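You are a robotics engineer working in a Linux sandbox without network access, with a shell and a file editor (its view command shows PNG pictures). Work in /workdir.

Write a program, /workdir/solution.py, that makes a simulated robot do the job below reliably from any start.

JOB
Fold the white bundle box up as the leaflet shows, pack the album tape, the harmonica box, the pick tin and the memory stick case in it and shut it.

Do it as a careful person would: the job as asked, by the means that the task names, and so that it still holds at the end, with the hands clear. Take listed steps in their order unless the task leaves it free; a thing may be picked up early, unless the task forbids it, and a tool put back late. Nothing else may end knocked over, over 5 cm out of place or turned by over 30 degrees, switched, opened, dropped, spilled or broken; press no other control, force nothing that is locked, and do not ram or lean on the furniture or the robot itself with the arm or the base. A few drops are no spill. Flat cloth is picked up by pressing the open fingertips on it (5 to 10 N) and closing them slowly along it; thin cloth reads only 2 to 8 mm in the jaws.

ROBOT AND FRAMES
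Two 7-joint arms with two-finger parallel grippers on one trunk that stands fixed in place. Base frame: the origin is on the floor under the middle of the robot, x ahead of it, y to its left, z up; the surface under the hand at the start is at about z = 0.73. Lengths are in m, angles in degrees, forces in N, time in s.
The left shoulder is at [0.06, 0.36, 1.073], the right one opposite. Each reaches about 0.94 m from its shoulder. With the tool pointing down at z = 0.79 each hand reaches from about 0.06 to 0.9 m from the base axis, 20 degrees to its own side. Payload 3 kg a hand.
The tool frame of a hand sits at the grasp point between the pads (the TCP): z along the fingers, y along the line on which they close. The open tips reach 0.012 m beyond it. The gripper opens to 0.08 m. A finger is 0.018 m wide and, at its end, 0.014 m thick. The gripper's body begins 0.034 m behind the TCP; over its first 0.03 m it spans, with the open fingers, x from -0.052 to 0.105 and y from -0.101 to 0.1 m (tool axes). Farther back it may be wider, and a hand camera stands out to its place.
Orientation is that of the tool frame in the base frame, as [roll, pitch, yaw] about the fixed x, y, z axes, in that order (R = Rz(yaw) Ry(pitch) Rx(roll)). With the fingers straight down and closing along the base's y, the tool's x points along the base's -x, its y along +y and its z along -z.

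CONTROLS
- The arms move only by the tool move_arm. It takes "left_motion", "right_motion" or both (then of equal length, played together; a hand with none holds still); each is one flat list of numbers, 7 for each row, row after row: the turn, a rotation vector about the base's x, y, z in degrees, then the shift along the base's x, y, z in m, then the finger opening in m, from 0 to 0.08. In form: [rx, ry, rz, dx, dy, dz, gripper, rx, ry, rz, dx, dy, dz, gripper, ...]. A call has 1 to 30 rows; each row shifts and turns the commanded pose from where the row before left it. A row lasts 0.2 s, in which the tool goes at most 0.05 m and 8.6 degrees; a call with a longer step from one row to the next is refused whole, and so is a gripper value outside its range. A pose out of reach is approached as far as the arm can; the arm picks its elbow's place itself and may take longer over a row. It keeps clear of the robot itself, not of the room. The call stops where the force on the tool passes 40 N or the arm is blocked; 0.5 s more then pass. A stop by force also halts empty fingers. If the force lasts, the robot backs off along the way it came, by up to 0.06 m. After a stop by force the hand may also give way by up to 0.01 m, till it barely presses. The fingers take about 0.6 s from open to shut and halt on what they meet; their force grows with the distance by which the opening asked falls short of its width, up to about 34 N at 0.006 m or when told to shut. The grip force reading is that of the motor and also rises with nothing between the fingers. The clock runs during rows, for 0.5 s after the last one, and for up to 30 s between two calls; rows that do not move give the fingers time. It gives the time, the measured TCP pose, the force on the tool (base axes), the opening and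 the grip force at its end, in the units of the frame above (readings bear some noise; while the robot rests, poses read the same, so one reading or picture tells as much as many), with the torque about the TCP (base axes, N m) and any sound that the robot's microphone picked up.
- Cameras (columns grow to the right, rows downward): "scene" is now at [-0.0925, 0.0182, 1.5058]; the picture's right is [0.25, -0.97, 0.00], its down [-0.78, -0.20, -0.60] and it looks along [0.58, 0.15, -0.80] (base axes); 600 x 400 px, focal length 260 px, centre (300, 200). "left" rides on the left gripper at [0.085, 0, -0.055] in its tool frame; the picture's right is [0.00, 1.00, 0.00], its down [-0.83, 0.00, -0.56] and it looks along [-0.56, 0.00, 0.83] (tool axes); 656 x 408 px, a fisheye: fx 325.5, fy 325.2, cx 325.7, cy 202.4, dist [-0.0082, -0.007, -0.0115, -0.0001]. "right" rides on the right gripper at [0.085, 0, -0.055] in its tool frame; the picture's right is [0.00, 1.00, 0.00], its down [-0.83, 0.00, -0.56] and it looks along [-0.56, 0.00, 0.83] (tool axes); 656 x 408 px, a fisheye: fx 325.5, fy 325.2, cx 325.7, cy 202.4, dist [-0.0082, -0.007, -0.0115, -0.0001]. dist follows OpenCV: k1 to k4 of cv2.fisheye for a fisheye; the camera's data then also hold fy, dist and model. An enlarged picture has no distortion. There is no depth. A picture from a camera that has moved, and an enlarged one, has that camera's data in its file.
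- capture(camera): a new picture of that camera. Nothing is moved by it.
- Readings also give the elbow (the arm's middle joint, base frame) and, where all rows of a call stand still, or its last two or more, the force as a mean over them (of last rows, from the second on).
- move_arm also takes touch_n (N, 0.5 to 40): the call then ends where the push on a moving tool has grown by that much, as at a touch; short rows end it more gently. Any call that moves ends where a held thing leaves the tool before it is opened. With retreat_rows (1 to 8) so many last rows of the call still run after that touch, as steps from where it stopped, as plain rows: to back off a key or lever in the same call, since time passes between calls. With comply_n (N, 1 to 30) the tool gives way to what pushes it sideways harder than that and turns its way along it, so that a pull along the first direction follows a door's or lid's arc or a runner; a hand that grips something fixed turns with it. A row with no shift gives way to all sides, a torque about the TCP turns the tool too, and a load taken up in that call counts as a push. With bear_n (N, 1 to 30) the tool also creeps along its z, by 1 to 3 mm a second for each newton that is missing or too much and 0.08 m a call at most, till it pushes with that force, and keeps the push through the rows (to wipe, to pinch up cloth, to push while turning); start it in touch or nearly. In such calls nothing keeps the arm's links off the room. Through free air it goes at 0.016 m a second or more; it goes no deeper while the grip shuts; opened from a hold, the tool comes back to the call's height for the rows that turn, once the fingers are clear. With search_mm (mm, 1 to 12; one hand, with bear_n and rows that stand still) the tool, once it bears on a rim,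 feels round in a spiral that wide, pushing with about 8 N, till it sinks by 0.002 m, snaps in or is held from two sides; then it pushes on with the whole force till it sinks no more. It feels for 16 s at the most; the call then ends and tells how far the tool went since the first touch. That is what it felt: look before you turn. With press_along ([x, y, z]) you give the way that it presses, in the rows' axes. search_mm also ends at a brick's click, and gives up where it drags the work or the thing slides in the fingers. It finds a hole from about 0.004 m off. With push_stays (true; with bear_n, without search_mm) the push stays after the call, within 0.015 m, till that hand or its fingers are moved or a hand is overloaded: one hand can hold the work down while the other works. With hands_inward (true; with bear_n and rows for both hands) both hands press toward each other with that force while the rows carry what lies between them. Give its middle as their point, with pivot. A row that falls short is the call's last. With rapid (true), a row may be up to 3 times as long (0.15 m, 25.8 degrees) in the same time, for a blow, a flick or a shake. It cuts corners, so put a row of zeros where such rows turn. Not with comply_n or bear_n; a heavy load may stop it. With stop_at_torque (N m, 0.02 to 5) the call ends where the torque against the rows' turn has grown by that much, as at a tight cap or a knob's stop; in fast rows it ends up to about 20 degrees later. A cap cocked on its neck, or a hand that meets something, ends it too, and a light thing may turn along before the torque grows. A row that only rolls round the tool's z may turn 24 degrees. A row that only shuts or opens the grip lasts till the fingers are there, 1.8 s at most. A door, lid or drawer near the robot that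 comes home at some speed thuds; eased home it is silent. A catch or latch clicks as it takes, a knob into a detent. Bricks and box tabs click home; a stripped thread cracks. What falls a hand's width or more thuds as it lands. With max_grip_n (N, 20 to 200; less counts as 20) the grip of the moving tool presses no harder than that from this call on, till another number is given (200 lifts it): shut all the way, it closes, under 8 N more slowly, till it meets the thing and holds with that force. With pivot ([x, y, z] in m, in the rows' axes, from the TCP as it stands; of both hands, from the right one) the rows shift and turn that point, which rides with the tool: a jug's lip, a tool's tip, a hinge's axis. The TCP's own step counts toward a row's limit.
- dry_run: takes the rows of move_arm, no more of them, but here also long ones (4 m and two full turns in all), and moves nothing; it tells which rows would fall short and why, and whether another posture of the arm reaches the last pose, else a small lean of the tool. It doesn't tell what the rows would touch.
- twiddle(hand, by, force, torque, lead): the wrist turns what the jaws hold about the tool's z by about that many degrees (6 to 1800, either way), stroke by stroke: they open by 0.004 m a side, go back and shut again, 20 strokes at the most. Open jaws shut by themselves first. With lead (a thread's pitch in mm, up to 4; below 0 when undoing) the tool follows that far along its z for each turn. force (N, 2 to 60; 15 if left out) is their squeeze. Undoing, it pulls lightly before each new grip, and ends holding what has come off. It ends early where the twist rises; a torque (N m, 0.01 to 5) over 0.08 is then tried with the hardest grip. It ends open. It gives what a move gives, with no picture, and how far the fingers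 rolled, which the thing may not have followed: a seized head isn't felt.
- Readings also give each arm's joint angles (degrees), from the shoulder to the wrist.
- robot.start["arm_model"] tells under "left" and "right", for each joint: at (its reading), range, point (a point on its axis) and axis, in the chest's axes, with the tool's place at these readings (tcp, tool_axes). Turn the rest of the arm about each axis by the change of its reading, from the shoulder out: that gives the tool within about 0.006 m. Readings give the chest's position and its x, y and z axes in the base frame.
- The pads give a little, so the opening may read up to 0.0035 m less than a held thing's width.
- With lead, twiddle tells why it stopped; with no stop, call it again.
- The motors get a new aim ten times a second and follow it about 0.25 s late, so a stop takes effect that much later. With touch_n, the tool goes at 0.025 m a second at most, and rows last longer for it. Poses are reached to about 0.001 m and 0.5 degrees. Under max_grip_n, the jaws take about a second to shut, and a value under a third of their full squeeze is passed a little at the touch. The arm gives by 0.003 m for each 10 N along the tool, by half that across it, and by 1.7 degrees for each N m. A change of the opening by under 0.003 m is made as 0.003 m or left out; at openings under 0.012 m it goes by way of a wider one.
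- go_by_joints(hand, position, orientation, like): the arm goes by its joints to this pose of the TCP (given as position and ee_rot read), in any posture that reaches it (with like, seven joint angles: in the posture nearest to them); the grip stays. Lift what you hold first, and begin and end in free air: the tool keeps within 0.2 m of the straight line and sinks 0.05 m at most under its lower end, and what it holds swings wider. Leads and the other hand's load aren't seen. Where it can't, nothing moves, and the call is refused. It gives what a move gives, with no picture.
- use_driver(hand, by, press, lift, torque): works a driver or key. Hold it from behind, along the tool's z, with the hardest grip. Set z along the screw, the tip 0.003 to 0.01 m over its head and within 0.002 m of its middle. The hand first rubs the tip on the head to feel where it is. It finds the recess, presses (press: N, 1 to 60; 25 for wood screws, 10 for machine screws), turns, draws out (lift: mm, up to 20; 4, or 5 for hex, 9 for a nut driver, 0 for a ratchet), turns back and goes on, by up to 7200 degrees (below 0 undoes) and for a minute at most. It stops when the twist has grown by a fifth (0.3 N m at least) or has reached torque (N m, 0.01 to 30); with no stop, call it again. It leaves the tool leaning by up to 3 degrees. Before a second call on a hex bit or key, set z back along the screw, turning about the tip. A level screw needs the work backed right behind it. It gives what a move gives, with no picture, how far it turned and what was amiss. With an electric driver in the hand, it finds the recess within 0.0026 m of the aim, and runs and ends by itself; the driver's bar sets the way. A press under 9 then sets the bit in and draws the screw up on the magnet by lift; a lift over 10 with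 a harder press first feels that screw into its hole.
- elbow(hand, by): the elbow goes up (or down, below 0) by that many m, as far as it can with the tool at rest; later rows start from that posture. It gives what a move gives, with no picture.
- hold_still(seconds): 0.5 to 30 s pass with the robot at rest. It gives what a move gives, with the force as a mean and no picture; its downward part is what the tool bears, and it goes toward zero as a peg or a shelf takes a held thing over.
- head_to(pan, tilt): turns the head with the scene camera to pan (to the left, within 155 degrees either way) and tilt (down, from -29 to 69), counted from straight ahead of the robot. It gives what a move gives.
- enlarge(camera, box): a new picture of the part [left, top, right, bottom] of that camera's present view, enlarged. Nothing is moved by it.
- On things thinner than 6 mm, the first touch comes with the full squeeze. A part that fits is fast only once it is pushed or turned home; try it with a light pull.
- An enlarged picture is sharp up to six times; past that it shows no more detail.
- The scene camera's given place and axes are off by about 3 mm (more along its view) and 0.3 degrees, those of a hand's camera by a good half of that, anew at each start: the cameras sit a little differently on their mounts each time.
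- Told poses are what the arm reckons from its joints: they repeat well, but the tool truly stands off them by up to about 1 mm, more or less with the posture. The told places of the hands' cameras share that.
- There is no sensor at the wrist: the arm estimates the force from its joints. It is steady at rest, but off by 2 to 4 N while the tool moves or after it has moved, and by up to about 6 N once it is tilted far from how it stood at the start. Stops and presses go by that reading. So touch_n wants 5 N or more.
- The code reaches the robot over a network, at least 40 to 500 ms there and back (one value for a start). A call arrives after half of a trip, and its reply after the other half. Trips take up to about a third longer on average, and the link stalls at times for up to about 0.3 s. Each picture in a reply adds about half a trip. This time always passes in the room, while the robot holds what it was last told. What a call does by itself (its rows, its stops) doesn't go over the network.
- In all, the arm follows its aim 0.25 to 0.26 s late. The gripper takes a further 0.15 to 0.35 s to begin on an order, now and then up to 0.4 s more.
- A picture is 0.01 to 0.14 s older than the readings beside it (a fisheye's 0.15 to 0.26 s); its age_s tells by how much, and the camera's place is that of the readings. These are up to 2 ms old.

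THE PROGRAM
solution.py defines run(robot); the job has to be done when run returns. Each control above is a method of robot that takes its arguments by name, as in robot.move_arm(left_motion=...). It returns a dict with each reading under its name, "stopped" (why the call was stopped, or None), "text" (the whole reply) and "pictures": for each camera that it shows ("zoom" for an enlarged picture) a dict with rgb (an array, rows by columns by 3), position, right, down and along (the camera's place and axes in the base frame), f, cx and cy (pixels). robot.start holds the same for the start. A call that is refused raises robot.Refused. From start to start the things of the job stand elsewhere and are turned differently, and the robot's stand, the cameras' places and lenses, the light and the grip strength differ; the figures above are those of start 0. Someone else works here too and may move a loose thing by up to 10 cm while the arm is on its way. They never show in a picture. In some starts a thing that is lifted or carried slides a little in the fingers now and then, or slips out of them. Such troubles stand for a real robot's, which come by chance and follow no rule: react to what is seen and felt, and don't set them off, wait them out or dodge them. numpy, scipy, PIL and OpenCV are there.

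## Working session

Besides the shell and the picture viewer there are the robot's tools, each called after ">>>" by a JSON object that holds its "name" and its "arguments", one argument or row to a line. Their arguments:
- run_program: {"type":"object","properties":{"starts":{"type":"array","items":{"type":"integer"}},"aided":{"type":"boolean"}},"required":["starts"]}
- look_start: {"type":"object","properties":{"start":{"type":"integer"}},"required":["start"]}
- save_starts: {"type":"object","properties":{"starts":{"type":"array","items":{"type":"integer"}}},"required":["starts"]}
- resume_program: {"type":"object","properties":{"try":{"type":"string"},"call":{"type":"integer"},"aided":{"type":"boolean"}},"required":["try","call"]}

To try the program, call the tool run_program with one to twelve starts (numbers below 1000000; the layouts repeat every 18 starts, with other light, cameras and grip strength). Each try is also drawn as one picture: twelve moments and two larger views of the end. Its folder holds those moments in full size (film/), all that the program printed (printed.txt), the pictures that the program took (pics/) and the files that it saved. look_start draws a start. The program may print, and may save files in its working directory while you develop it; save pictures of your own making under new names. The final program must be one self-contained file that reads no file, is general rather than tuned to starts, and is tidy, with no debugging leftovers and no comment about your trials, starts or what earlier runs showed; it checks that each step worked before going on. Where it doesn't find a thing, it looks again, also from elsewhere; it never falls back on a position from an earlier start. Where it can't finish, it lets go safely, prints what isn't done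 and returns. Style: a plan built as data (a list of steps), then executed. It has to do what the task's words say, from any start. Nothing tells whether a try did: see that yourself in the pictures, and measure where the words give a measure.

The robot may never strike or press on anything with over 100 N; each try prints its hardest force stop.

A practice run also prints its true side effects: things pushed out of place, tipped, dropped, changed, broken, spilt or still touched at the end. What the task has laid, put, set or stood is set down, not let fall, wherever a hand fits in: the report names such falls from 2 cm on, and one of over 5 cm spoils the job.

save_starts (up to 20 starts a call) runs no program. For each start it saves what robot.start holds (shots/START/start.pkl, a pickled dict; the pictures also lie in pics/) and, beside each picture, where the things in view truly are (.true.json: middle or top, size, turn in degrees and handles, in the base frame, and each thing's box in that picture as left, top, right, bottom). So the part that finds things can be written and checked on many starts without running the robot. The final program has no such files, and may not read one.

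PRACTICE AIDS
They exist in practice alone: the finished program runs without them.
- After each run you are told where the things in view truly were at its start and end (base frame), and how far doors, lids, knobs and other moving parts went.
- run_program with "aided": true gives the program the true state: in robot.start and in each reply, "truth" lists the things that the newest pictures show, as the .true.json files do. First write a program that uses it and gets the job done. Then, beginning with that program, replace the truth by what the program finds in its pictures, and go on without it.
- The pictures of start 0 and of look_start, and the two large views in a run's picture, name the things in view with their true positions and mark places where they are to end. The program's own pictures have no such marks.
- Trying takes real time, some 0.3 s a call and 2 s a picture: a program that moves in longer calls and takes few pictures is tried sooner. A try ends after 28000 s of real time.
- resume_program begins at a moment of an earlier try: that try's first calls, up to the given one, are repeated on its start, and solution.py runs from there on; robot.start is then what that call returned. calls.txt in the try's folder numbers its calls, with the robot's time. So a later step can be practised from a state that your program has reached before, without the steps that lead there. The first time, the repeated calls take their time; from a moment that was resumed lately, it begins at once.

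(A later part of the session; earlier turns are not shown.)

View /tmp/a.png

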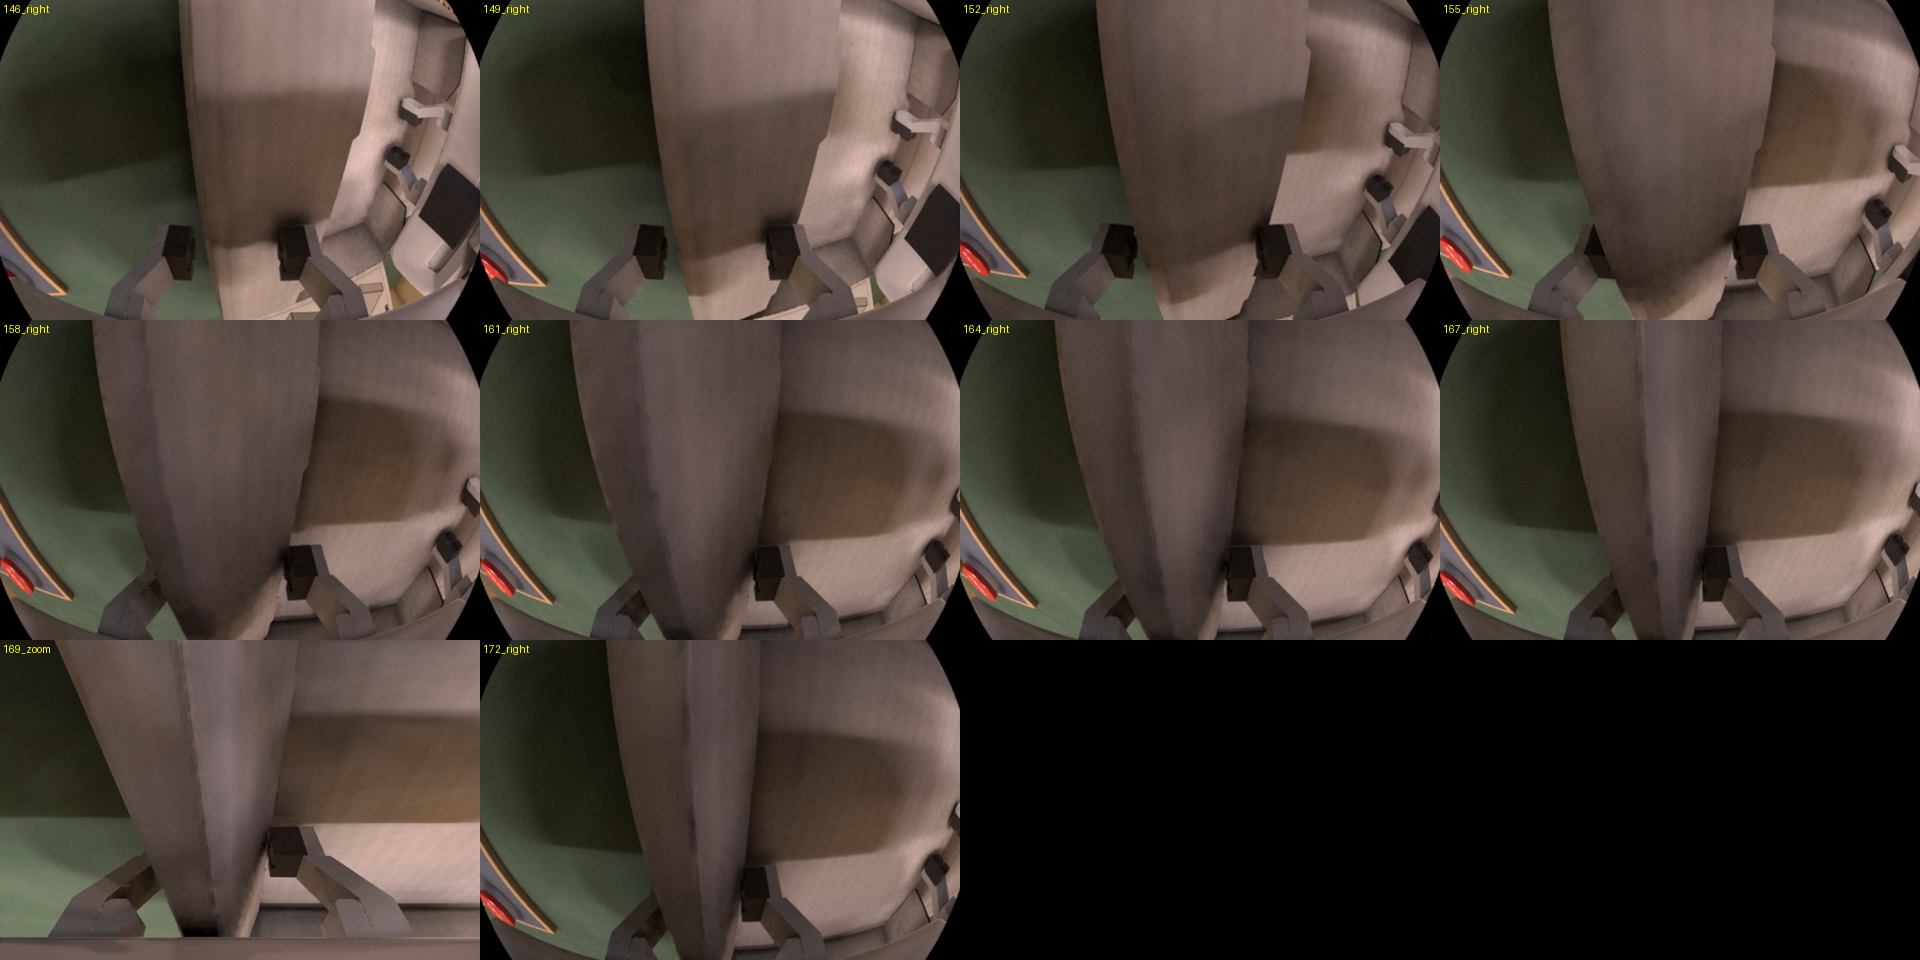

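```bash
cd /workdir/dev; wc -l src/*.py; cat src/a_head.py; cat src/h_plan.py; cat wrap.py
```

```text
   45 src/a_head.py
   89 src/b_box.py
  210 src/c_vision.py
   26 src/d_table.py
   10 src/e_goods.py
  178 src/f_arms.py
  460 src/g_job.py
   46 src/h_plan.py
 1064 total
"""Folds the bundle box from its flat blank, packs four things in it and shuts it.

Lengths are in mm and angles in degrees; heights count from the table top. The box's frame has
its origin in the middle of the floor panel, u across the box (away from the robot) and v toward
the lid (to the robot's left). "Far" is the side at +u, "near" the side at -u.
"""
import re
import time
from collections import namedtuple

import cv2
import numpy as np
from scipy import ndimage
from scipy.spatial.transform import Rotation

TABLE_Z = 730.0


class Trouble(Exception):
    """A step broke off on its way."""


class Unfinished(Trouble):
    """A step ran to its end, but did not bring about what it should."""


def sin(angle):
    return np.sin(np.radians(angle))


def cos(angle):
    return np.cos(np.radians(angle))


def turn(axis, angle):
    return Rotation.from_euler(axis, angle, degrees=True)


def unit(vectors):
    return vectors / (np.linalg.norm(vectors, axis=-1, keepdims=True) + 1e-9)


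def dot(a, b):
    return (a * b).sum(-1)



# ---------------------------------------------------------------- the plan

Step = namedtuple("Step", "what action arguments", defaults=[()])

PLAN = [
    Step("find the blank", Job.find_blank),
    Step("lay the blank square", Job.drag_blank),
    Step("calibrate the cameras", Job.calibrate),
    Step("start the far side's crease", Job.start_crease, (SIDES, FAR)),
    Step("start the near side's crease", Job.start_crease, (SIDES, NEAR)),
    Step("turn the hands for the sides", Job.turn_hands, (SIDES,)),
    Step("raise the far side", Job.raise_panel, (SIDES, FAR)),
    Step("raise the near side", Job.raise_panel, (SIDES, NEAR)),
    Step("hold the floor down", Job.hold_floor),
    Step("fold the near back ear", Job.fold_ear, (NEAR, BACK)),
    Step("fold the far back ear", Job.fold_ear, (FAR, BACK)),
    Step("hold the sides upright", Job.hold_sides),
    Step("fold the near front ear", Job.fold_ear, (NEAR, FRONT)),
    Step("fold the far front ear", Job.fold_ear, (FAR, FRONT)),
    Step("raise the front wall", Job.raise_front),
    Step("fold the front wall over and lock its tabs", Job.lock_front),
    Step("bring the lid within reach", Job.go_to_wings),
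    Step("reach the wings", Job.reach_edges, (WINGS,)),
    Step("start the far wing's crease", Job.start_crease, (WINGS, FAR)),
    Step("start the near wing's crease", Job.start_crease, (WINGS, NEAR)),
    Step("turn the hands for the wings", Job.turn_hands, (WINGS,)),
    Step("raise the far wing", Job.raise_panel, (WINGS, FAR)),
    Step("raise the near wing", Job.raise_panel, (WINGS, NEAR)),
    Step("bring the box to the goods", Job.go_to_packing),
    Step("fold the lid's flap", Job.fold_flap),
    Step("raise the back wall", Job.raise_back),
    Step("pack the album tape", Job.pack, (TAPE,)),
    Step("pack the harmonica box", Job.pack, (HARMONICA,)),
    Step("pack the pick tin", Job.pack, (TIN,)),
    Step("pack the memory stick case", Job.pack, (CASE,)),
    Step("swing the lid over the box", Job.raise_lid),
    Step("tuck the flap in and shut the lid", Job.shut_lid),
]


def run(robot):
    job = Job(robot)
    for step in PLAN:
        step.action(job, *step.arguments)


# ======== development wrapper
import pickle, base64, traceback, io
np.set_printoptions(precision=1, suppress=True, linewidth=220)
TRUE = {'left side':'near side','right side':'far side','left front ear':'near front ear','right front ear':'far front ear','left back ear':'near back ear','right back ear':'far back ear','front wall':'front','wall top':'top','inner wall':'inner','back wall':'back','lid':'lid','left lid wing':'near wing','right lid wing':'far wing','lid flap':'flap'}
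def short(n): return ''.join(w[0] for w in n.split()) if ' ' in n else n
LOGF = io.StringIO()
def log(*a): print(*a, file=LOGF)
class Spy:
    def __init__(s, robot, calls):
        s.robot, s.start, s.Refused, s.calls, s.T, s.fresh, s.t = robot, robot.start, robot.Refused, calls, {}, set(), robot.start.get('t', 0); s.joints = []; s.job = None; s.note(robot.start)
    def note(s, r):
        for t in r.get('truth') or []:
            n = t['name'].replace('white bundle box ', ''); n = TRUE.get(n, n); s.T[n] = t; s.fresh.add(n)
        s.t = r.get('t', s.t)
    def __getattr__(s, name):
        def call(**k):
            try: r = getattr(s.robot, name)(**k)
            except s.Refused as e: log('   REFUSED', name, e); raise
            s.calls += 1; s.note(r)
            if 'left_position' in r and name not in ('capture', 'enlarge'):
                s.joints.append((s.calls, {x: r[x] for x in r if x.startswith(('left_', 'right_'))}))
                if s.job:
                    a = s.job.arms; old = a.reading; a.reading = r
                    extra = ' | '.join(l[:130] for l in r['text'].split('\n') if not l.startswith(('t:', 'left_', 'right_', 'chest', 'head pan', 'left joints allow', 'right joints allow', 'stops so far')))
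                    log(f'   {s.calls} {name[:4]} t{s.t}', *[f'{h[0]} p{a.pose(h).point} f{a.force(h)} g{a.pose(h).opening:.1f}' for h in HANDS], extra); a.reading = old
            return r
        return call
LOOKS = []
def compare(job, tag, names=()):
    spy = job.robot; b = spy.T.get('white bundle box'); out = ''
    if b:
        e = turn('z', -job.box['yaw']).apply([job.box['x'] - 1000 * b['centre'][0], job.box['y'] - 1000 * b['centre'][1], 0])
        out = f"err {e[0]:.1f} {e[1]:.1f} yaw {job.box['yaw']:.1f}/{b['yaw']:.0f}" + (f" tilt{b['tilt']}" if b['tilt'] else '') + ('' if 'white bundle box' in spy.fresh else '?')
    for n in TRUE.values():
        t = spy.T[n]['now'] if n in spy.T and n in spy.fresh else None
        if n in names: out += f" {short(n)}={job.box.get(n, 0):.0f}~{names[n]:.0f}/{'?' if t is None else round(t)}"
        elif t is not None and abs(t - job.box.get(n, 0)) > 4: out += f" ({short(n)} {job.box.get(n, 0):.0f}/{t:.0f})"
    log('  ', tag, spy.calls, out); return out
look0 = Job.look
def look(job, cameras, creases=(), *a, **k):
    spy = job.robot; spy.fresh = set(); guess = {**job.box, **job.arms.place._asdict(), **dict(creases)}; c0 = spy.calls
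    try: doubt = look0(job, cameras, creases, *a, **k)
    finally: LOOKS.append(dict(step=job.stepno, calls=(c0 + 1, spy.calls), cameras=list(cameras), creases=list(dict(creases)), guess=guess, state=dict(job.box), truth={n: spy.T[n] for n in spy.T}, fresh=set(spy.fresh)))
    job.lastlook = compare(job, 'LOOK', {n: doubt[n] for n in dict(creases)})
    if CHEAT and spy.T:
        b = spy.T['white bundle box']; st = dict(job.box); fixed = []
        if 'white bundle box' in spy.fresh and (np.hypot(st['x'] - 1000 * b['centre'][0], st['y'] - 1000 * b['centre'][1]) > 4 or abs(st['yaw'] - b['yaw']) > 1.5):
            st.update(x=1000 * b['centre'][0] + .7, y=1000 * b['centre'][1] - 1, yaw=b['yaw']); fixed.append('place')
        for n in TRUE.values():
            if n in spy.fresh and abs(spy.T[n]['now'] - st.get(n, 0)) > 5: st[n] = spy.T[n]['now']; fixed += [short(n)] * (n in dict(creases))
        job.adopt(st)
        if fixed: job.lastlook += ' FIXED ' + ','.join(fixed)
    return doubt
CHEAT = True
def cheat_good(job, good, packed=False):
    spy = job.robot; a = job.arms
    def get():
        t = spy.T[good.name]; flat = good is TAPE and abs(t['tilt']) < 20
        return Found(1000 * t['centre'][0], 1000 * t['centre'][1], t['yaw'] + 90 * (good is CASE), 9, *((69, 17) if flat else (good.width, good.height)))
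    if not packed:
        f = get()
        if good is TAPE:
            m = np.mean([spy.T[g.name]['centre'] for g in (TAPE, HARMONICA, TIN, CASE)], 0) * 1000
            px = Picture('scene', spy.start['pictures']['scene'] if 'scene' in spy.start['pictures'] else spy.capture(camera='scene')['pictures']['scene']).pixels(np.array([m[0], m[1], 20]), job.box)
            spy.enlarge(camera='scene', box=[int(px[0] - 90), int(px[1] - 60), int(px[0] + 90), int(px[1] + 60)])
            a.move(right=to_box(Pose(np.array([m[0] - 60, m[1], 200]), hand_rot(180), 60), a.place)); time.sleep(.3); spy.capture(camera='right')
        a.move(right=job.over(good, get(), 150, 60))
    time.sleep(.3); spy.capture(camera='right'); f = get(); t = spy.T[good.name]
    GOODS.append(dict(call=spy.calls, name=good.name, packed=packed, state=dict(job.box), truth=dict(spy.T)))
    job.lastlook = f"{turn('z', -a.place.yaw).apply(np.array(t['centre']) * 1000 - (a.place.x, a.place.y, 730))} yaw {t['yaw'] - a.place.yaw:.0f} tilt {t['tilt']}"; log('   GOOD', job.lastlook)
    return f
GOODS = []
if not hasattr(Job, 'search_good'): Job.find_good = cheat_good
Job.look = look
def run(robot):
    spy = Spy(robot, RESUME[0] if RESUME else 0); job = Job(spy); spy.job = job; states = {}
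    if RESUME:
        st = pickle.loads(base64.b64decode(RESUME[1])); arms = st.pop('arms'); job.__dict__.update(st)
        job.arms.place = Place(*arms['place'])
        for k in ('told', 'aims'): setattr(job.arms, k, {h: Pose(p, Rotation.from_quat(q), g) for h, (p, q, g) in arms[k].items()})
    def snap(k):
        st = {n: v for n, v in job.__dict__.items() if n not in ('robot', 'arms')}; st['stations'] = {n: tuple(v) for n, v in job.stations.items()}
        st['arms'] = dict(place=tuple(job.arms.place), **{n: {h: (p.point, p.rot.as_quat(), p.opening) for h, p in getattr(job.arms, n).items()} for n in ('told', 'aims')})
        states[k] = (spy.calls, pickle.dumps(st))
    job.stations = {n: Place(*v) for n, v in job.stations.items()}
    try:
        for k, step in enumerate(PLAN):
            if k < FIRST: continue
            snap(k)
            if k > LAST: break
            job.stepno, job.lastlook = k, ''; log(f'== {k} {step.what} (call {spy.calls})')
            ok = perform(job, step) if 'perform' in globals() else step.action(job, *step.arguments)
            print(k, round(spy.t), job.lastlook)
            if ok is False: break
    except Exception as e:
        print('FAILED in', k, step.what, repr(e)); log(traceback.format_exc())
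        spy.fresh = set()
        for c in CAMERAS: spy.capture(camera=c)
        print(compare(job, 'END'))
    finally:
        open('log.txt', 'w').write(LOGF.getvalue()); pickle.dump(dict(states=states, looks=LOOKS, joints=spy.joints, goods=GOODS), open('dev.pkl', 'wb'))
```

```bash
cd /workdir/dev; cat src/g_job.py
```

```text
# ---------------------------------------------------------------- the job

HAND_AT = {FAR: "left", NEAR: "right"}
BACK, FRONT = 1, -1
OVER_BACK, OVER_FRONT = hand_rot(90, 0, 12), hand_rot(270, 0, -12)

Pair = namedtuple("Pair", "name hinge width bite_v squeeze twist sweep_v stagger spread stop elbow bend rest")
SIDES = Pair("side", 106.5, 51.0, 50, 20, -20, 0, 28, 76, (103.5, 3), 32, 140, 82)
WINGS = Pair("wing", 102.0, 42.5, 210, 18, -25, 240, 5, 34, (102.5, -1), 20, 168, 92)
# A rising panel's angle, the push on it (N) and the hand's lean, which keeps the floor from lifting.
SWEEP = [(28, 14, 2), (40, 11, -4), (55, 9, -8), (70, 7, -10), (90, 6, -9), (110, 6, 0),
         (125, 6, 7), (140, 6, 10), (155, 8, 13), (168, 10, 13)]


def require(condition, complaint):
    if not condition:
        raise Unfinished(complaint)


def stations(table):
    """Where the box is to lie for each part of the work."""
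    wings_x = min(table.leaflet - 160, table.edge + 254)
    wings_yaw = np.interp(wings_x, (475, 520, 590), (22, 34, 40))
    return {"fold": Place(min(table.leaflet - 230, table.edge + 185), table.board + 240, 0),
            "wings": Place(wings_x, table.board + 121 + wings_yaw, wings_yaw),
            "pack": Place(np.clip(510, table.edge + 125, table.leaflet - 135), table.board + 125, 5)}


def pad(side, u, v, z, lean, opening, twist=0):
    """The pad of the outer finger, facing the box's middle from that side."""
    rot = hand_rot(180 - 90 * side + twist, side * lean)
    return low((side * u, v, z), rot, opening, RIM * np.sign(twist), opening / 2)


def flank(pair, side, u, z, lean=4):
    """Both fingers' narrow faces, facing the box's middle from that side."""
    return low((side * u, pair.sweep_v + side * pair.stagger, z), hand_rot(180, side * lean), pair.spread, side * RIM)


def on_panel(pair, angle, push):
    """Where a flank has to aim to bear on a rising panel with that push (N)."""
    if angle <= 95:
        return (pair.hinge + pair.width * cos(angle) + 1.5 * sin(angle) - push / 2.1,
                max(1, pair.width * sin(angle) - 1.5 * cos(angle) - 7.5))
    radius = pair.width - np.interp(angle, (140, 168), (8.5, 19))
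    return (pair.hinge + radius * cos(angle) + (1.5 - push / 2.3) * sin(angle),
            1.5 + radius * sin(angle) - (1.5 - push / 2.8) * cos(angle))


def at_ear(side, end, angle, rise=0, gap=0):
    """The outer finger behind an ear that is turned in by that angle.

    At the ear nearest to the left shoulder the hand leans away from it, for the elbow's sake.
    """
    outward, opening, past = (np.interp(angle, *ends) for ends in (
        ((60, 120), (5, -5)), ((60, 120), (36, 14)), ((70, 110), (0, FINGER))))
    u = 108 - 44 * sin(angle) + (1.5 + gap) * cos(angle) - past
    v = 83.3 + 44 * cos(angle) + (1.5 + gap) * sin(angle)
    if (side, end) == (NEAR, BACK):
        outward, opening, rise = -15, 80, rise + 15
    rot = hand_rot(180 - 90 * end, side * outward, end * 12)
    return at((side * u, end * v, 19 + rise), rot, opening, -RIM, side * end * opening / 2)


def palm(u, z, roll, opening=10):
    """The underside of the left gripper's body, laid across the box's back end."""
    return at((u, 89, z), hand_rot(90, roll, 12), opening, depth=46.5)


def trailing(v, z, opening, lean, u=0):
    """The pad of the right hand's finger that faces the lid."""
    return at((u, v, z), hand_rot(180, 0, -lean), opening, y=-opening / 2)


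def leading(v, z, opening, lean, thickness=0.0):
    """The pad (or, with its thickness, the back) of the right hand's finger nearest to the lid."""
    return at((0, v, z), hand_rot(180, 0, -lean), opening, y=opening / 2 + thickness)


def side_grip(z, opening, tilt=0, v=-25, lean=12):
    """The right hand's fingers on both faces of the near side, tilting the box about its front edge."""
    front, raised = np.array([0, -88, 0]), turn("x", tilt)
    return Pose(front + raised.apply((-106.5, v, z) - front), raised * hand_rot(270, 0, -lean), opening)


def flap_pad(v, z, lean, opening, depth=16, u=10):
    """The pad of the left hand's finger that is farthest from the front wall."""
    return at((u, v, z), hand_rot(180, 0, lean), opening, y=opening / 2, depth=depth)


def lifter(v, z, lean=33, opening=0, depth=22, u=10):
    """The back of the left hand's finger that is nearest to the front wall."""
    return at((u, v, z), hand_rot(180, 0, lean), opening, y=-opening / 2 - FINGER - 0.17 * depth, depth=depth)


def lid_end(angle, radius=215):
    """The lid's end, when it swings with the back wall about the floor's edge."""
    return 86.5 + radius * cos(angle), 1.5 + radius * sin(angle)


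def straddle(lean, v=92, z=40):
    """The open left hand astride the box's back edge: one pad behind the back wall, one on the lid."""
    return flap_pad(v, z, lean, 80, 0, 0)


def tucker(v, z):
    """The right fingers' narrow faces, facing the lid."""
    return at((0, v, z), hand_rot(270, 0, -23), 60, -RIM)


class Job:
    def __init__(self, robot):
        self.robot, self.arms = robot, Arms(robot)
        self.box, self.stations = {}, {}

    # -------- looking

    def picture(self, camera):
        return Picture(camera, self.robot.capture(camera=camera)["pictures"][camera])

    def adopt(self, state):
        self.box = state
        self.arms.place = Place(state["x"], state["y"], state["yaw"])

    def look(self, cameras, creases=()):
        """Measures the box's place and these creases, starting from the angles given for them."""
        time.sleep(0.3)
        guess = {**self.box, **self.arms.place._asdict(), **dict(creases)}
        spreads = {"x": 10, "y": 10, "yaw": 3, **{name: 15 for name in dict(creases)}}
        state, doubt = fit_box([self.picture(camera) for camera in cameras], guess, spreads)
        self.adopt(state)
        return doubt

    def find_blank(self):
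        pictures = [Picture(camera, data) for camera, data in self.robot.start["pictures"].items()]
        scene = next(picture for picture in pictures if picture.camera == "scene")
        score, guess = search_box(scene, {"x": 520, "y": 150, "yaw": 0}, 200, np.arange(-60, 61, 4))
        require(score > 0.3, "the blank is not seen")
        self.adopt(fit_box(pictures, guess, {"x": 10, "y": 10, "yaw": 4, **mount_spreads(CAMERAS)}, 20)[0])
        self.stations = stations(survey_table(scene, self.box))

    def calibrate(self):
        """Finds how the cameras sit on their mounts, from two views of the blank with each hand."""
        pictures = [self.picture(camera) for camera in CAMERAS]
        self.reach_edges(SIDES)
        pictures += [self.picture(camera) for camera in HANDS]
        self.adopt(fit_box(pictures, self.box, {"x": 10, "y": 10, "yaw": 3, **mount_spreads(CAMERAS)})[0])

    # -------- moving the box

    def elbow_out(self, most):
        """How far the left elbow swings out to clear the right arm; less where the table ends close by."""
        return self.roomy(17, most * np.interp(self.stations["fold"].y, (115, 250), (0.55, 1)))

    def roomy(self, tight, wide):
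        """A measure that is kept tight where the right hand has to work close to the left shoulder."""
        return np.interp(self.stations["fold"].x, (400, 450), (tight, wide))

    def lies_at(self, station):
        miss = np.subtract(self.arms.place, self.stations[station])
        return np.hypot(miss[0], miss[1]) < 7 and abs(miss[2]) < 2.5

    def drag_blank(self):
        def fingers(z):
            return low((70, 160, z), hand_rot(180, 0, 10), 0), low((-20, -105, z), hand_rot(180), 0)

        for _ in range(5):
            self.arms.move(*fingers(130))
            self.look(CAMERAS)
            if self.lies_at("fold"):
                return
            self.arms.move(*fingers(12))
            self.arms.move(*fingers(-1.5), step=4)
            self.arms.slide(HANDS, self.stations["fold"])
        raise Trouble("the blank does not follow the fingers")

    def take_near_side(self, v=-25, lean=12):
        self.arms.move(right=[side_grip(z, 30, 0, v, lean) for z in (130, 40)])
        self.arms.move(right=side_grip(40, 0, 0, v, lean), hold=3)
        require(self.arms.pose("right").opening < 8, "the near side is not between the fingers")

    def release_near_side(self):
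        pose = self.arms.aim("right")._replace(opening=30)
        self.arms.move(right=[pose, pose, pose._replace(point=pose.point + (0, 0, 90))])

    def slide_box(self, station):
        self.take_near_side()
        self.arms.slide(["right"], self.stations[station])

    # -------- sides and wings

    def start_crease(self, pair, side):
        """Clamps the blank between two pads, one of which lifts its edge till the crease takes a set."""
        arms, edge = self.arms, pair.hinge + pair.width
        opening = 46 if pair is WINGS else 76 if side == FAR else self.roomy(76, 46)
        biter, holder = HAND_AT[side], HAND_AT[-side]

        def pads(u, z, other_u, other_z):
            return {biter: pad(side, u, pair.bite_v, z, 3.5, opening),
                    holder: pad(-side, other_u, pair.bite_v, other_z, 1.5, 80, pair.twist)}

        arms.move(**pads(edge + 13, 30, edge + 13, 30))
        arms.move(**pads(edge + 13, 4, edge + 13, 4), step=10)
        arms.move(**pads(edge + 11, -2, edge + 11, -1), step=3)
        arms.move(**pads(edge - 4, -2, edge - 4, -1), step=3, hold=1)
        u, other_u = (abs(arms.pose(hand).point[0] - pads(0, 0, 0, 0)[hand].point[0]) for hand in (biter, holder))
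        u, shortening = u - 7, 0
        arms.move(**pads(u, -2, other_u - 5, -8), step=2, hold=1)
        for z in pair.width * np.array([0.18, 0.3, 0.41, 0.51]):
            u += shortening - np.clip((pair.squeeze - side * arms.force(biter)[0]) / 1.8, -3, 3)
            shortening = pair.width - np.sqrt(pair.width ** 2 - (z + 1) ** 2)
            u -= shortening
            arms.move(**pads(u, z, other_u - 5, -8), step=2, hold=1)
        arms.move(**pads(edge - 2.5, pair.width / 3, other_u - 5, -8), step=4)
        arms.move(**pads(edge + 13, 12, edge + 13, 8), step=4)
        arms.move(**pads(edge + 13, 40, edge + 13, 40))
        name = f"{SIDE_NAME[side]} {pair.name}"
        self.look(CAMERAS, {name: 9})

    def beside_near_edge(self, pair, v, z, twist=0):
        return pad(NEAR, pair.hinge + pair.width + self.roomy(10, 30), v, z, self.roomy(0, 8), 60, twist)

    def reach_edges(self, pair):
        self.arms.swing("left", pad(FAR, pair.hinge + pair.width + 13, pair.bite_v, 85, 3.5, 76), self.elbow_out(pair.elbow))
        self.arms.swing("right", self.beside_near_edge(pair, pair.bite_v - 90, 85, pair.twist), -5)
        self.arms.move(right=self.beside_near_edge(pair, pair.bite_v, 50, pair.twist))

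    def turn_hands(self, pair):
        """Turns the hands from their pads to their flanks."""
        edge = pair.hinge + pair.width
        self.arms.move([pad(FAR, edge + 12, pair.bite_v, 70, 3.5, 76), flank(pair, FAR, edge + 12, 70)],
                       [self.beside_near_edge(pair, pair.bite_v, 45), flank(pair, NEAR, edge + 8, 45, self.roomy(0, 6))])

    def raise_panel(self, pair, side):
        """One hand sweeps a panel up and far over, while the other backs the box low on the opposite side."""
        arms, edge = self.arms, pair.hinge + pair.width
        name, opposite = (f"{SIDE_NAME[way]} {pair.name}" for way in (side, -side))
        upright = self.box[opposite] > 60
        stop, height, tilt, clear = (*pair.stop, 19, 28) if upright else (edge - 1, 3, 0, 9)

        def flanks(spot, back, z=height):
            return flank(pair, side, *spot), flank(pair, -side, stop + back, z, tilt)

        def go(path, **manner):
            arms.move(**dict(zip((HAND_AT[side], HAND_AT[-side]), map(list, zip(*path)))), **manner)

        start = max(22, self.box[name] + 8)
        go([flanks((edge + 8, 55, 0), clear, 60), flanks((edge + 8, 12, 0), clear, 12)])
        go([flanks((edge + 6, 3, 0), 9, 3), flanks((*on_panel(pair, start - 8, 8), 2), -4)], step=4)
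        go([flanks((*on_panel(pair, angle, push), lean), -push / 2.1)
            for angle, push, lean in SWEEP if start <= angle <= pair.bend], step=4, spin=3)
        arms.wait(5)
        go([*(flanks((*on_panel(pair, angle, 0), 7), 2, 3) for angle in (140, 110)),
            flanks((pair.hinge + 20, pair.width - 8), 9, 4), flanks((edge - 12, pair.width - 8), clear, 8),
            flanks((edge - 12, 70), clear, 60)], step=12)
        self.look(CAMERAS, {name: pair.rest})
        require(self.box[name] > pair.rest - 14, f"the {name} does not stay up")

    # -------- ears and front wall

    def hold_floor(self):
        self.arms.move(flank(SIDES, FAR, 135, 110), low((-120, -120, 100), hand_rot(180), 60))
        self.arms.move(low((80, 140, 120), hand_rot(180), 60))
        self.arms.swing("left", low((40, 130, 120), OVER_BACK, 36), self.elbow_out(22))
        self.arms.swing("right", low((0, -80, 110), OVER_FRONT, 80), -5)
        self.look(CAMERAS)
        self.arms.move(right=[low((0, -50, z), OVER_FRONT, 80) for z in (90, 10)])
        self.arms.move(right=low((0, -50, -5), OVER_FRONT, 80), step=4)

    def fold_ear(self, side, end):
        hand, top = ("left", 168) if end == BACK else ("right", 164)
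        name = f"{SIDE_NAME[side]} {'back' if end == BACK else 'front'} ear"
        self.arms.move(**{hand: [at_ear(side, end, 0, rise, 17) for rise in (60, 0)]})
        self.arms.move(**{hand: [at_ear(side, end, angle) for angle in (*range(0, 141, 20), top)]}, step=9, hold=5)
        self.arms.move(**{hand: [*(at_ear(side, end, angle) for angle in (140, 115, 90)),
                                 at_ear(side, end, 80, 13, 6), at_ear(side, end, 80, 60, 12)]}, step=25)
        self.look([hand, "scene"], {name: 87, f"{SIDE_NAME[side]} side": 66 if end == BACK else 90})

    def hold_sides(self):
        """Lays the left gripper's body on the back ears, which holds both sides upright and the box down."""
        def prop(u, z):
            return low((u, -45, z), OVER_FRONT, 0, y=-FINGER)

        arms = self.arms
        arms.move([palm(20, 110, 5), palm(20, 72, 5)])
        arms.move([palm(20, 67, 5), palm(10, 62, 5), palm(0, 56, 5), palm(-1, 52, 5)], step=4)
        arms.move(right=[low((0, -50, 8), OVER_FRONT, 80), low((0, -45, 85), OVER_FRONT, 60),
                         prop(-138, 85), prop(-138, 38)])
        arms.move(right=prop(-108, 42), step=7)
        arms.move([palm(-1, 50, 2.5), palm(-1, 43, 0, 30)], [prop(-108, 42), prop(-120, 42)], step=3, spin=1.5)
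        arms.move(right=[prop(-125, 90), low((0, -130, 110), OVER_FRONT, 36)])
        self.look(["right", "scene"], {"far side": 90, "near side": 90})

    def raise_front(self):
        arms = self.arms
        arms.move(right=[trailing(-205, 90, 80, 3), trailing(-203, 8, 80, 3)])
        arms.move(right=[trailing(v, z, 80, 3) for v, z in (
            (-200, -0.5), (-188, -0.5), (-186, 12), (-179.5, 24), (-170, 33))], step=3, hold=1)
        arms.move(right=[trailing(-186, 24, 80, 3), trailing(-200, 10, 80, 8), trailing(-200, 2.5, 80, 10)], step=6)
        arms.move(right=[trailing(*spot) for spot in (
            (-190, 3, 80, 12), (-186, 8, 80, 20), (-181, 18, 80, 25), (-172, 32, 80, 28), (-155, 48, 80, 28),
            (-130, 62, 70, 20), (-108, 68, 45, 10))], step=4, spin=4, hold=2)
        arms.move(right=[trailing(-150, 75, 45, 10), trailing(-170, 100, 30, 10), leading(-180, 100, 0, 10, FINGER)])
        self.look(["right", "scene"], {"front": 31, "top": 3, "inner": 14})

    def lock_front(self):
        arms = self.arms
        arms.move(right=leading(-180, 55, 0, 15, FINGER))
        arms.move(right=[leading(*spot, FINGER) for spot in (
            (-150, 60, 0, 18), (-122, 68, 0, 20), (-95, 75, 20, 20))], step=8)
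        arms.move(right=[leading(*spot, FINGER) for spot in ((-78, 76, 30, 20), (-66, 73, 30, 20), (-55.5, 66, 30, 20))]
                  + [leading(*spot) for spot in (
                      (-56, 55, 38, 15), (-46, 49, 46, 10), (-36, 42, 56, 5), (-39.7, 26.7, 52, 0), (-47.8, 17, 44, -2),
                      (-58, 10.5, 33, -3), (-66, 10, 24, -3), (-72, 10, 16, -1))], step=4, spin=5, hold=1)
        before = arms.clicks
        for v, z in ((-76, 5), (-80, 5), (-74, 3), (-78, 2), (-73, 1)):
            arms.move(right=leading(v, z, 2 * (v + 83) + 2, 0), step=1.5, hold=2)
            if arms.clicks >= before + 2:
                break
        arms.move(right=[leading(-76, 12, 14, 0), leading(-68, 12, 30, 0), leading(-68, 90, 30, 0)], step=15)
        arms.move([palm(-1, 58, 0, 30), palm(0, 170, 0, 30)], side_grip(130, 30))
        self.look(CAMERAS, {"front": 90, "top": 85, "inner": 95})

    def go_to_wings(self):
        self.arms.move(low((110, 180, 170), OVER_BACK, 30))
        self.slide_box("wings")
        self.release_near_side()

    # -------- flap and back wall

    def go_to_packing(self):
        self.arms.move(low((130, 260, 160), hand_rot(180), 30), [side_grip(130, 30)])
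        self.look(CAMERAS)
        self.slide_box("pack")

    def fold_flap(self):
        def pinch(swing, bend=113, opening=0, back=0):
            v, z = lid_end(swing, 214 - 3 * min(1, swing / 50))
            return flap_pad(v + (43 + back) * cos(bend), z + (43 + back) * sin(bend), 90 - bend, opening)

        arms = self.arms
        arms.swing("left", flap_pad(340, 110, 20, 80), 0)
        self.look(CAMERAS)
        arms.move([flap_pad(373, 60, 35, 80), flap_pad(373, 22, 35, 80)])
        arms.move(right=side_grip(40, 0, 6), spin=1.5, hold=1)
        arms.move(flap_pad(343, 22, 35, 80), step=10)
        arms.move(right=[side_grip(40, 0), side_grip(36, 0)], step=2, spin=1.5)
        arms.move([flap_pad(300 + 43 * cos(bend), z + 43 * sin(bend), lean, opening) for bend, z, lean, opening in (
            (0, 22, 35, 30), (20, 16, 32, 16), (45, 8, 26, 8), (70, 1, 20, 0), (90, 1, 0, 0), (113, 1, -23, 0))],
            step=5, spin=4, hold=2)
        arms.move([pinch(swing) for swing in (10, 25, 40, 52)], step=14, hold=10)
        arms.move([pinch(35), pinch(24, 100), pinch(24, 100, 20), pinch(24, 95, 40, 35), lifter(345, 120, 25)], step=18)
        self.look(["left", "scene"], {"back": 6, "lid": 9, "flap": 58})

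    def lid_swing(self):
        """The angle at which the lid's end stands over the floor's back edge."""
        back, lid = self.box["back"], self.box["back"] + self.box["lid"]
        return np.degrees(np.arctan2(51 * sin(back) + 163 * sin(lid), 51 * cos(back) + 163 * cos(lid)))

    def raise_back(self):
        arms = self.arms
        v, z = lid_end(max(8, self.lid_swing() - 1))
        arms.move([lifter(v + 38, z), lifter(v + 3, z)])
        arms.move([lifter(*lid_end(swing)) for swing in np.linspace(self.lid_swing() + 7, 102, 7)], step=16, hold=1)
        arms.move([*(lifter(*lid_end(swing)) for swing in (80, 60, 45)), lifter(295, 150), lifter(295, 200, 15)], step=25)
        self.release_near_side()
        self.look(CAMERAS, {"back": 35, "lid": 8})

    # -------- packing

    def find_good(self, good):
        raise NotImplementedError

    def pick(self, good, found):
        """Grips the thing from above and lifts it. Gives the height of the TCP over its underside."""
        arms = self.arms
        grip = TIP + (found.height - 20 if found.height > 40 else found.height / 2 - 1)
        opening = min(80, found.width + 26)
        arms.move(right=[self.over(good, found, z, opening) for z in (grip + 75, grip + 25)])
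        arms.move(right=self.over(good, found, grip, opening), step=8)
        arms.move(right=self.over(good, found, grip, found.width - 8), hold=3)
        if abs(arms.pose("right").opening - found.width) > 4:
            raise Trouble(f"the {good.name} is not between the fingers")
        arms.move(right=self.over(good, found, grip + 62, found.width - 8), step=20, carrying=True)
        return grip

    def over(self, good, found, z, opening):
        """The right hand ready to grip a thing, at that height over its underside."""
        heading = 200 if good is TIN else (found.yaw - 140) % 180 + 140
        return to_box(Pose(np.array([found.x, found.y, found.floor + z]), hand_rot(heading), opening), self.arms.place)

    def set_down(self, good, found, grip):
        def pose(z, opening):
            return Pose(np.array([good.u, good.v, CARD + grip + z]), hand_rot(good.camera), opening)

        arms = self.arms
        arms.move(right=[pose(z, found.width - 8) for z in (68, 10)], step=25, carrying=True)
        arms.move(right=pose(0, found.width - 8), step=4, hold=1, carrying=True)
        arms.move(right=pose(0, found.width + 7), hold=2)
        arms.move(right=pose(90, found.width + 7), step=15)

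    def lay_down(self, good, found, grip):
        """Stands the tape aslant in the box, lowers it onto its face with one finger and slides it forward."""
        def slanting(z, lean, opening=found.width - 8):
            return at((good.u, 5, CARD + z), hand_rot(180, 0, -lean), opening, y=-found.width / 2, depth=TIP - grip)

        def behind(v, z):
            return Pose(np.array([good.u, v, z]), hand_rot(180), 0)

        arms = self.arms
        arms.move(right=[slanting(68, 0), slanting(12, 21)], step=25, carrying=True)
        arms.move(right=slanting(-0.5, 21), step=4, hold=1, carrying=True)
        arms.move(right=slanting(0, 21, 70), hold=1)
        arms.move(right=trailing(-53, 26, 70, 8, good.u), step=4, spin=3)
        arms.move(right=[behind(-10, 90)._replace(opening=70), behind(65, 90), behind(65, 27)])
        arms.move(right=behind(good.v + 45, 25), step=6)
        arms.move(right=[behind(good.v + 50, 30), behind(good.v + 50, 110)])

    def pack(self, good):
        found = self.find_good(good)
        grip = self.pick(good, found)
        (self.lay_down if found.height > 40 else self.set_down)(good, found, grip)
        self.find_good(good, True)

    # -------- shutting

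    def raise_lid(self):
        """Swings the back wall upright and the lid forward, till its flap hangs over the front wall."""
        def on_lid(angle, radius, lean=33):
            return lifter(86.5 - radius * sin(angle) + 1.5 * cos(angle), 52.5 + radius * cos(angle) + 1.5 * sin(angle),
                          lean, 80, 0, 0)

        arms = self.arms
        v, z = lid_end(self.lid_swing() - 11)
        arms.move(lifter(v + 20, z + 110, 20, 80, u=0), side_grip(130, 30, 0, -50, 28))
        self.look(CAMERAS)
        self.take_near_side(-50, 28)
        arms.move(lifter(v + 20, z, 33, 80, u=0), side_grip(36, 0, 0, -50, 28))
        arms.move([lifter(*lid_end(swing), 33, 80, u=0) for swing in np.linspace(self.lid_swing() - 9, 100, 6)],
                  step=16, hold=1)
        arms.move([on_lid(30, 130), on_lid(42, 102)], step=10)
        arms.move(right=side_grip(42, 20, 0, -50, 28), hold=2)
        arms.move(right=[side_grip(80, 20, 0, -80, 28), Pose(np.array([-100, -190, 110]), hand_rot(270, 0, -20), 60),
                         tucker(-170, 80)], step=25)
        arms.move([on_lid(55, 82, 30), straddle(29, 97), straddle(29)], step=6, spin=3, hold=1)
        self.look(["right", "scene"], {"back": 90, "lid": 66, "flap": 58})

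    def shut_lid(self):
        """Bends the flap in with the right hand, and presses the lid home with the left."""
        arms = self.arms
        back = arms.aim("left").point[1] - straddle(29, 0).point[1]
        arms.move(right=tucker(-120, 72), step=15)
        arms.move(right=[tucker(*spot) for spot in ((-100, 71), (-89, 65), (-79, 60), (-70, 58))], step=4)
        arms.move([straddle(24, back), straddle(20, back)], step=3, spin=1.5, hold=1)
        arms.move(right=tucker(-105, 62), step=8)
        arms.move([straddle(10, back), straddle(6.5, back)], step=3, spin=1.5, hold=5)
        arms.move([straddle(10, back + 6, 50), straddle(10, back + 30, 160)], [tucker(-115, 70), tucker(-170, 150)], step=15)
        self.look(CAMERAS, {"back": 90, "lid": 90, "flap": 88})
```

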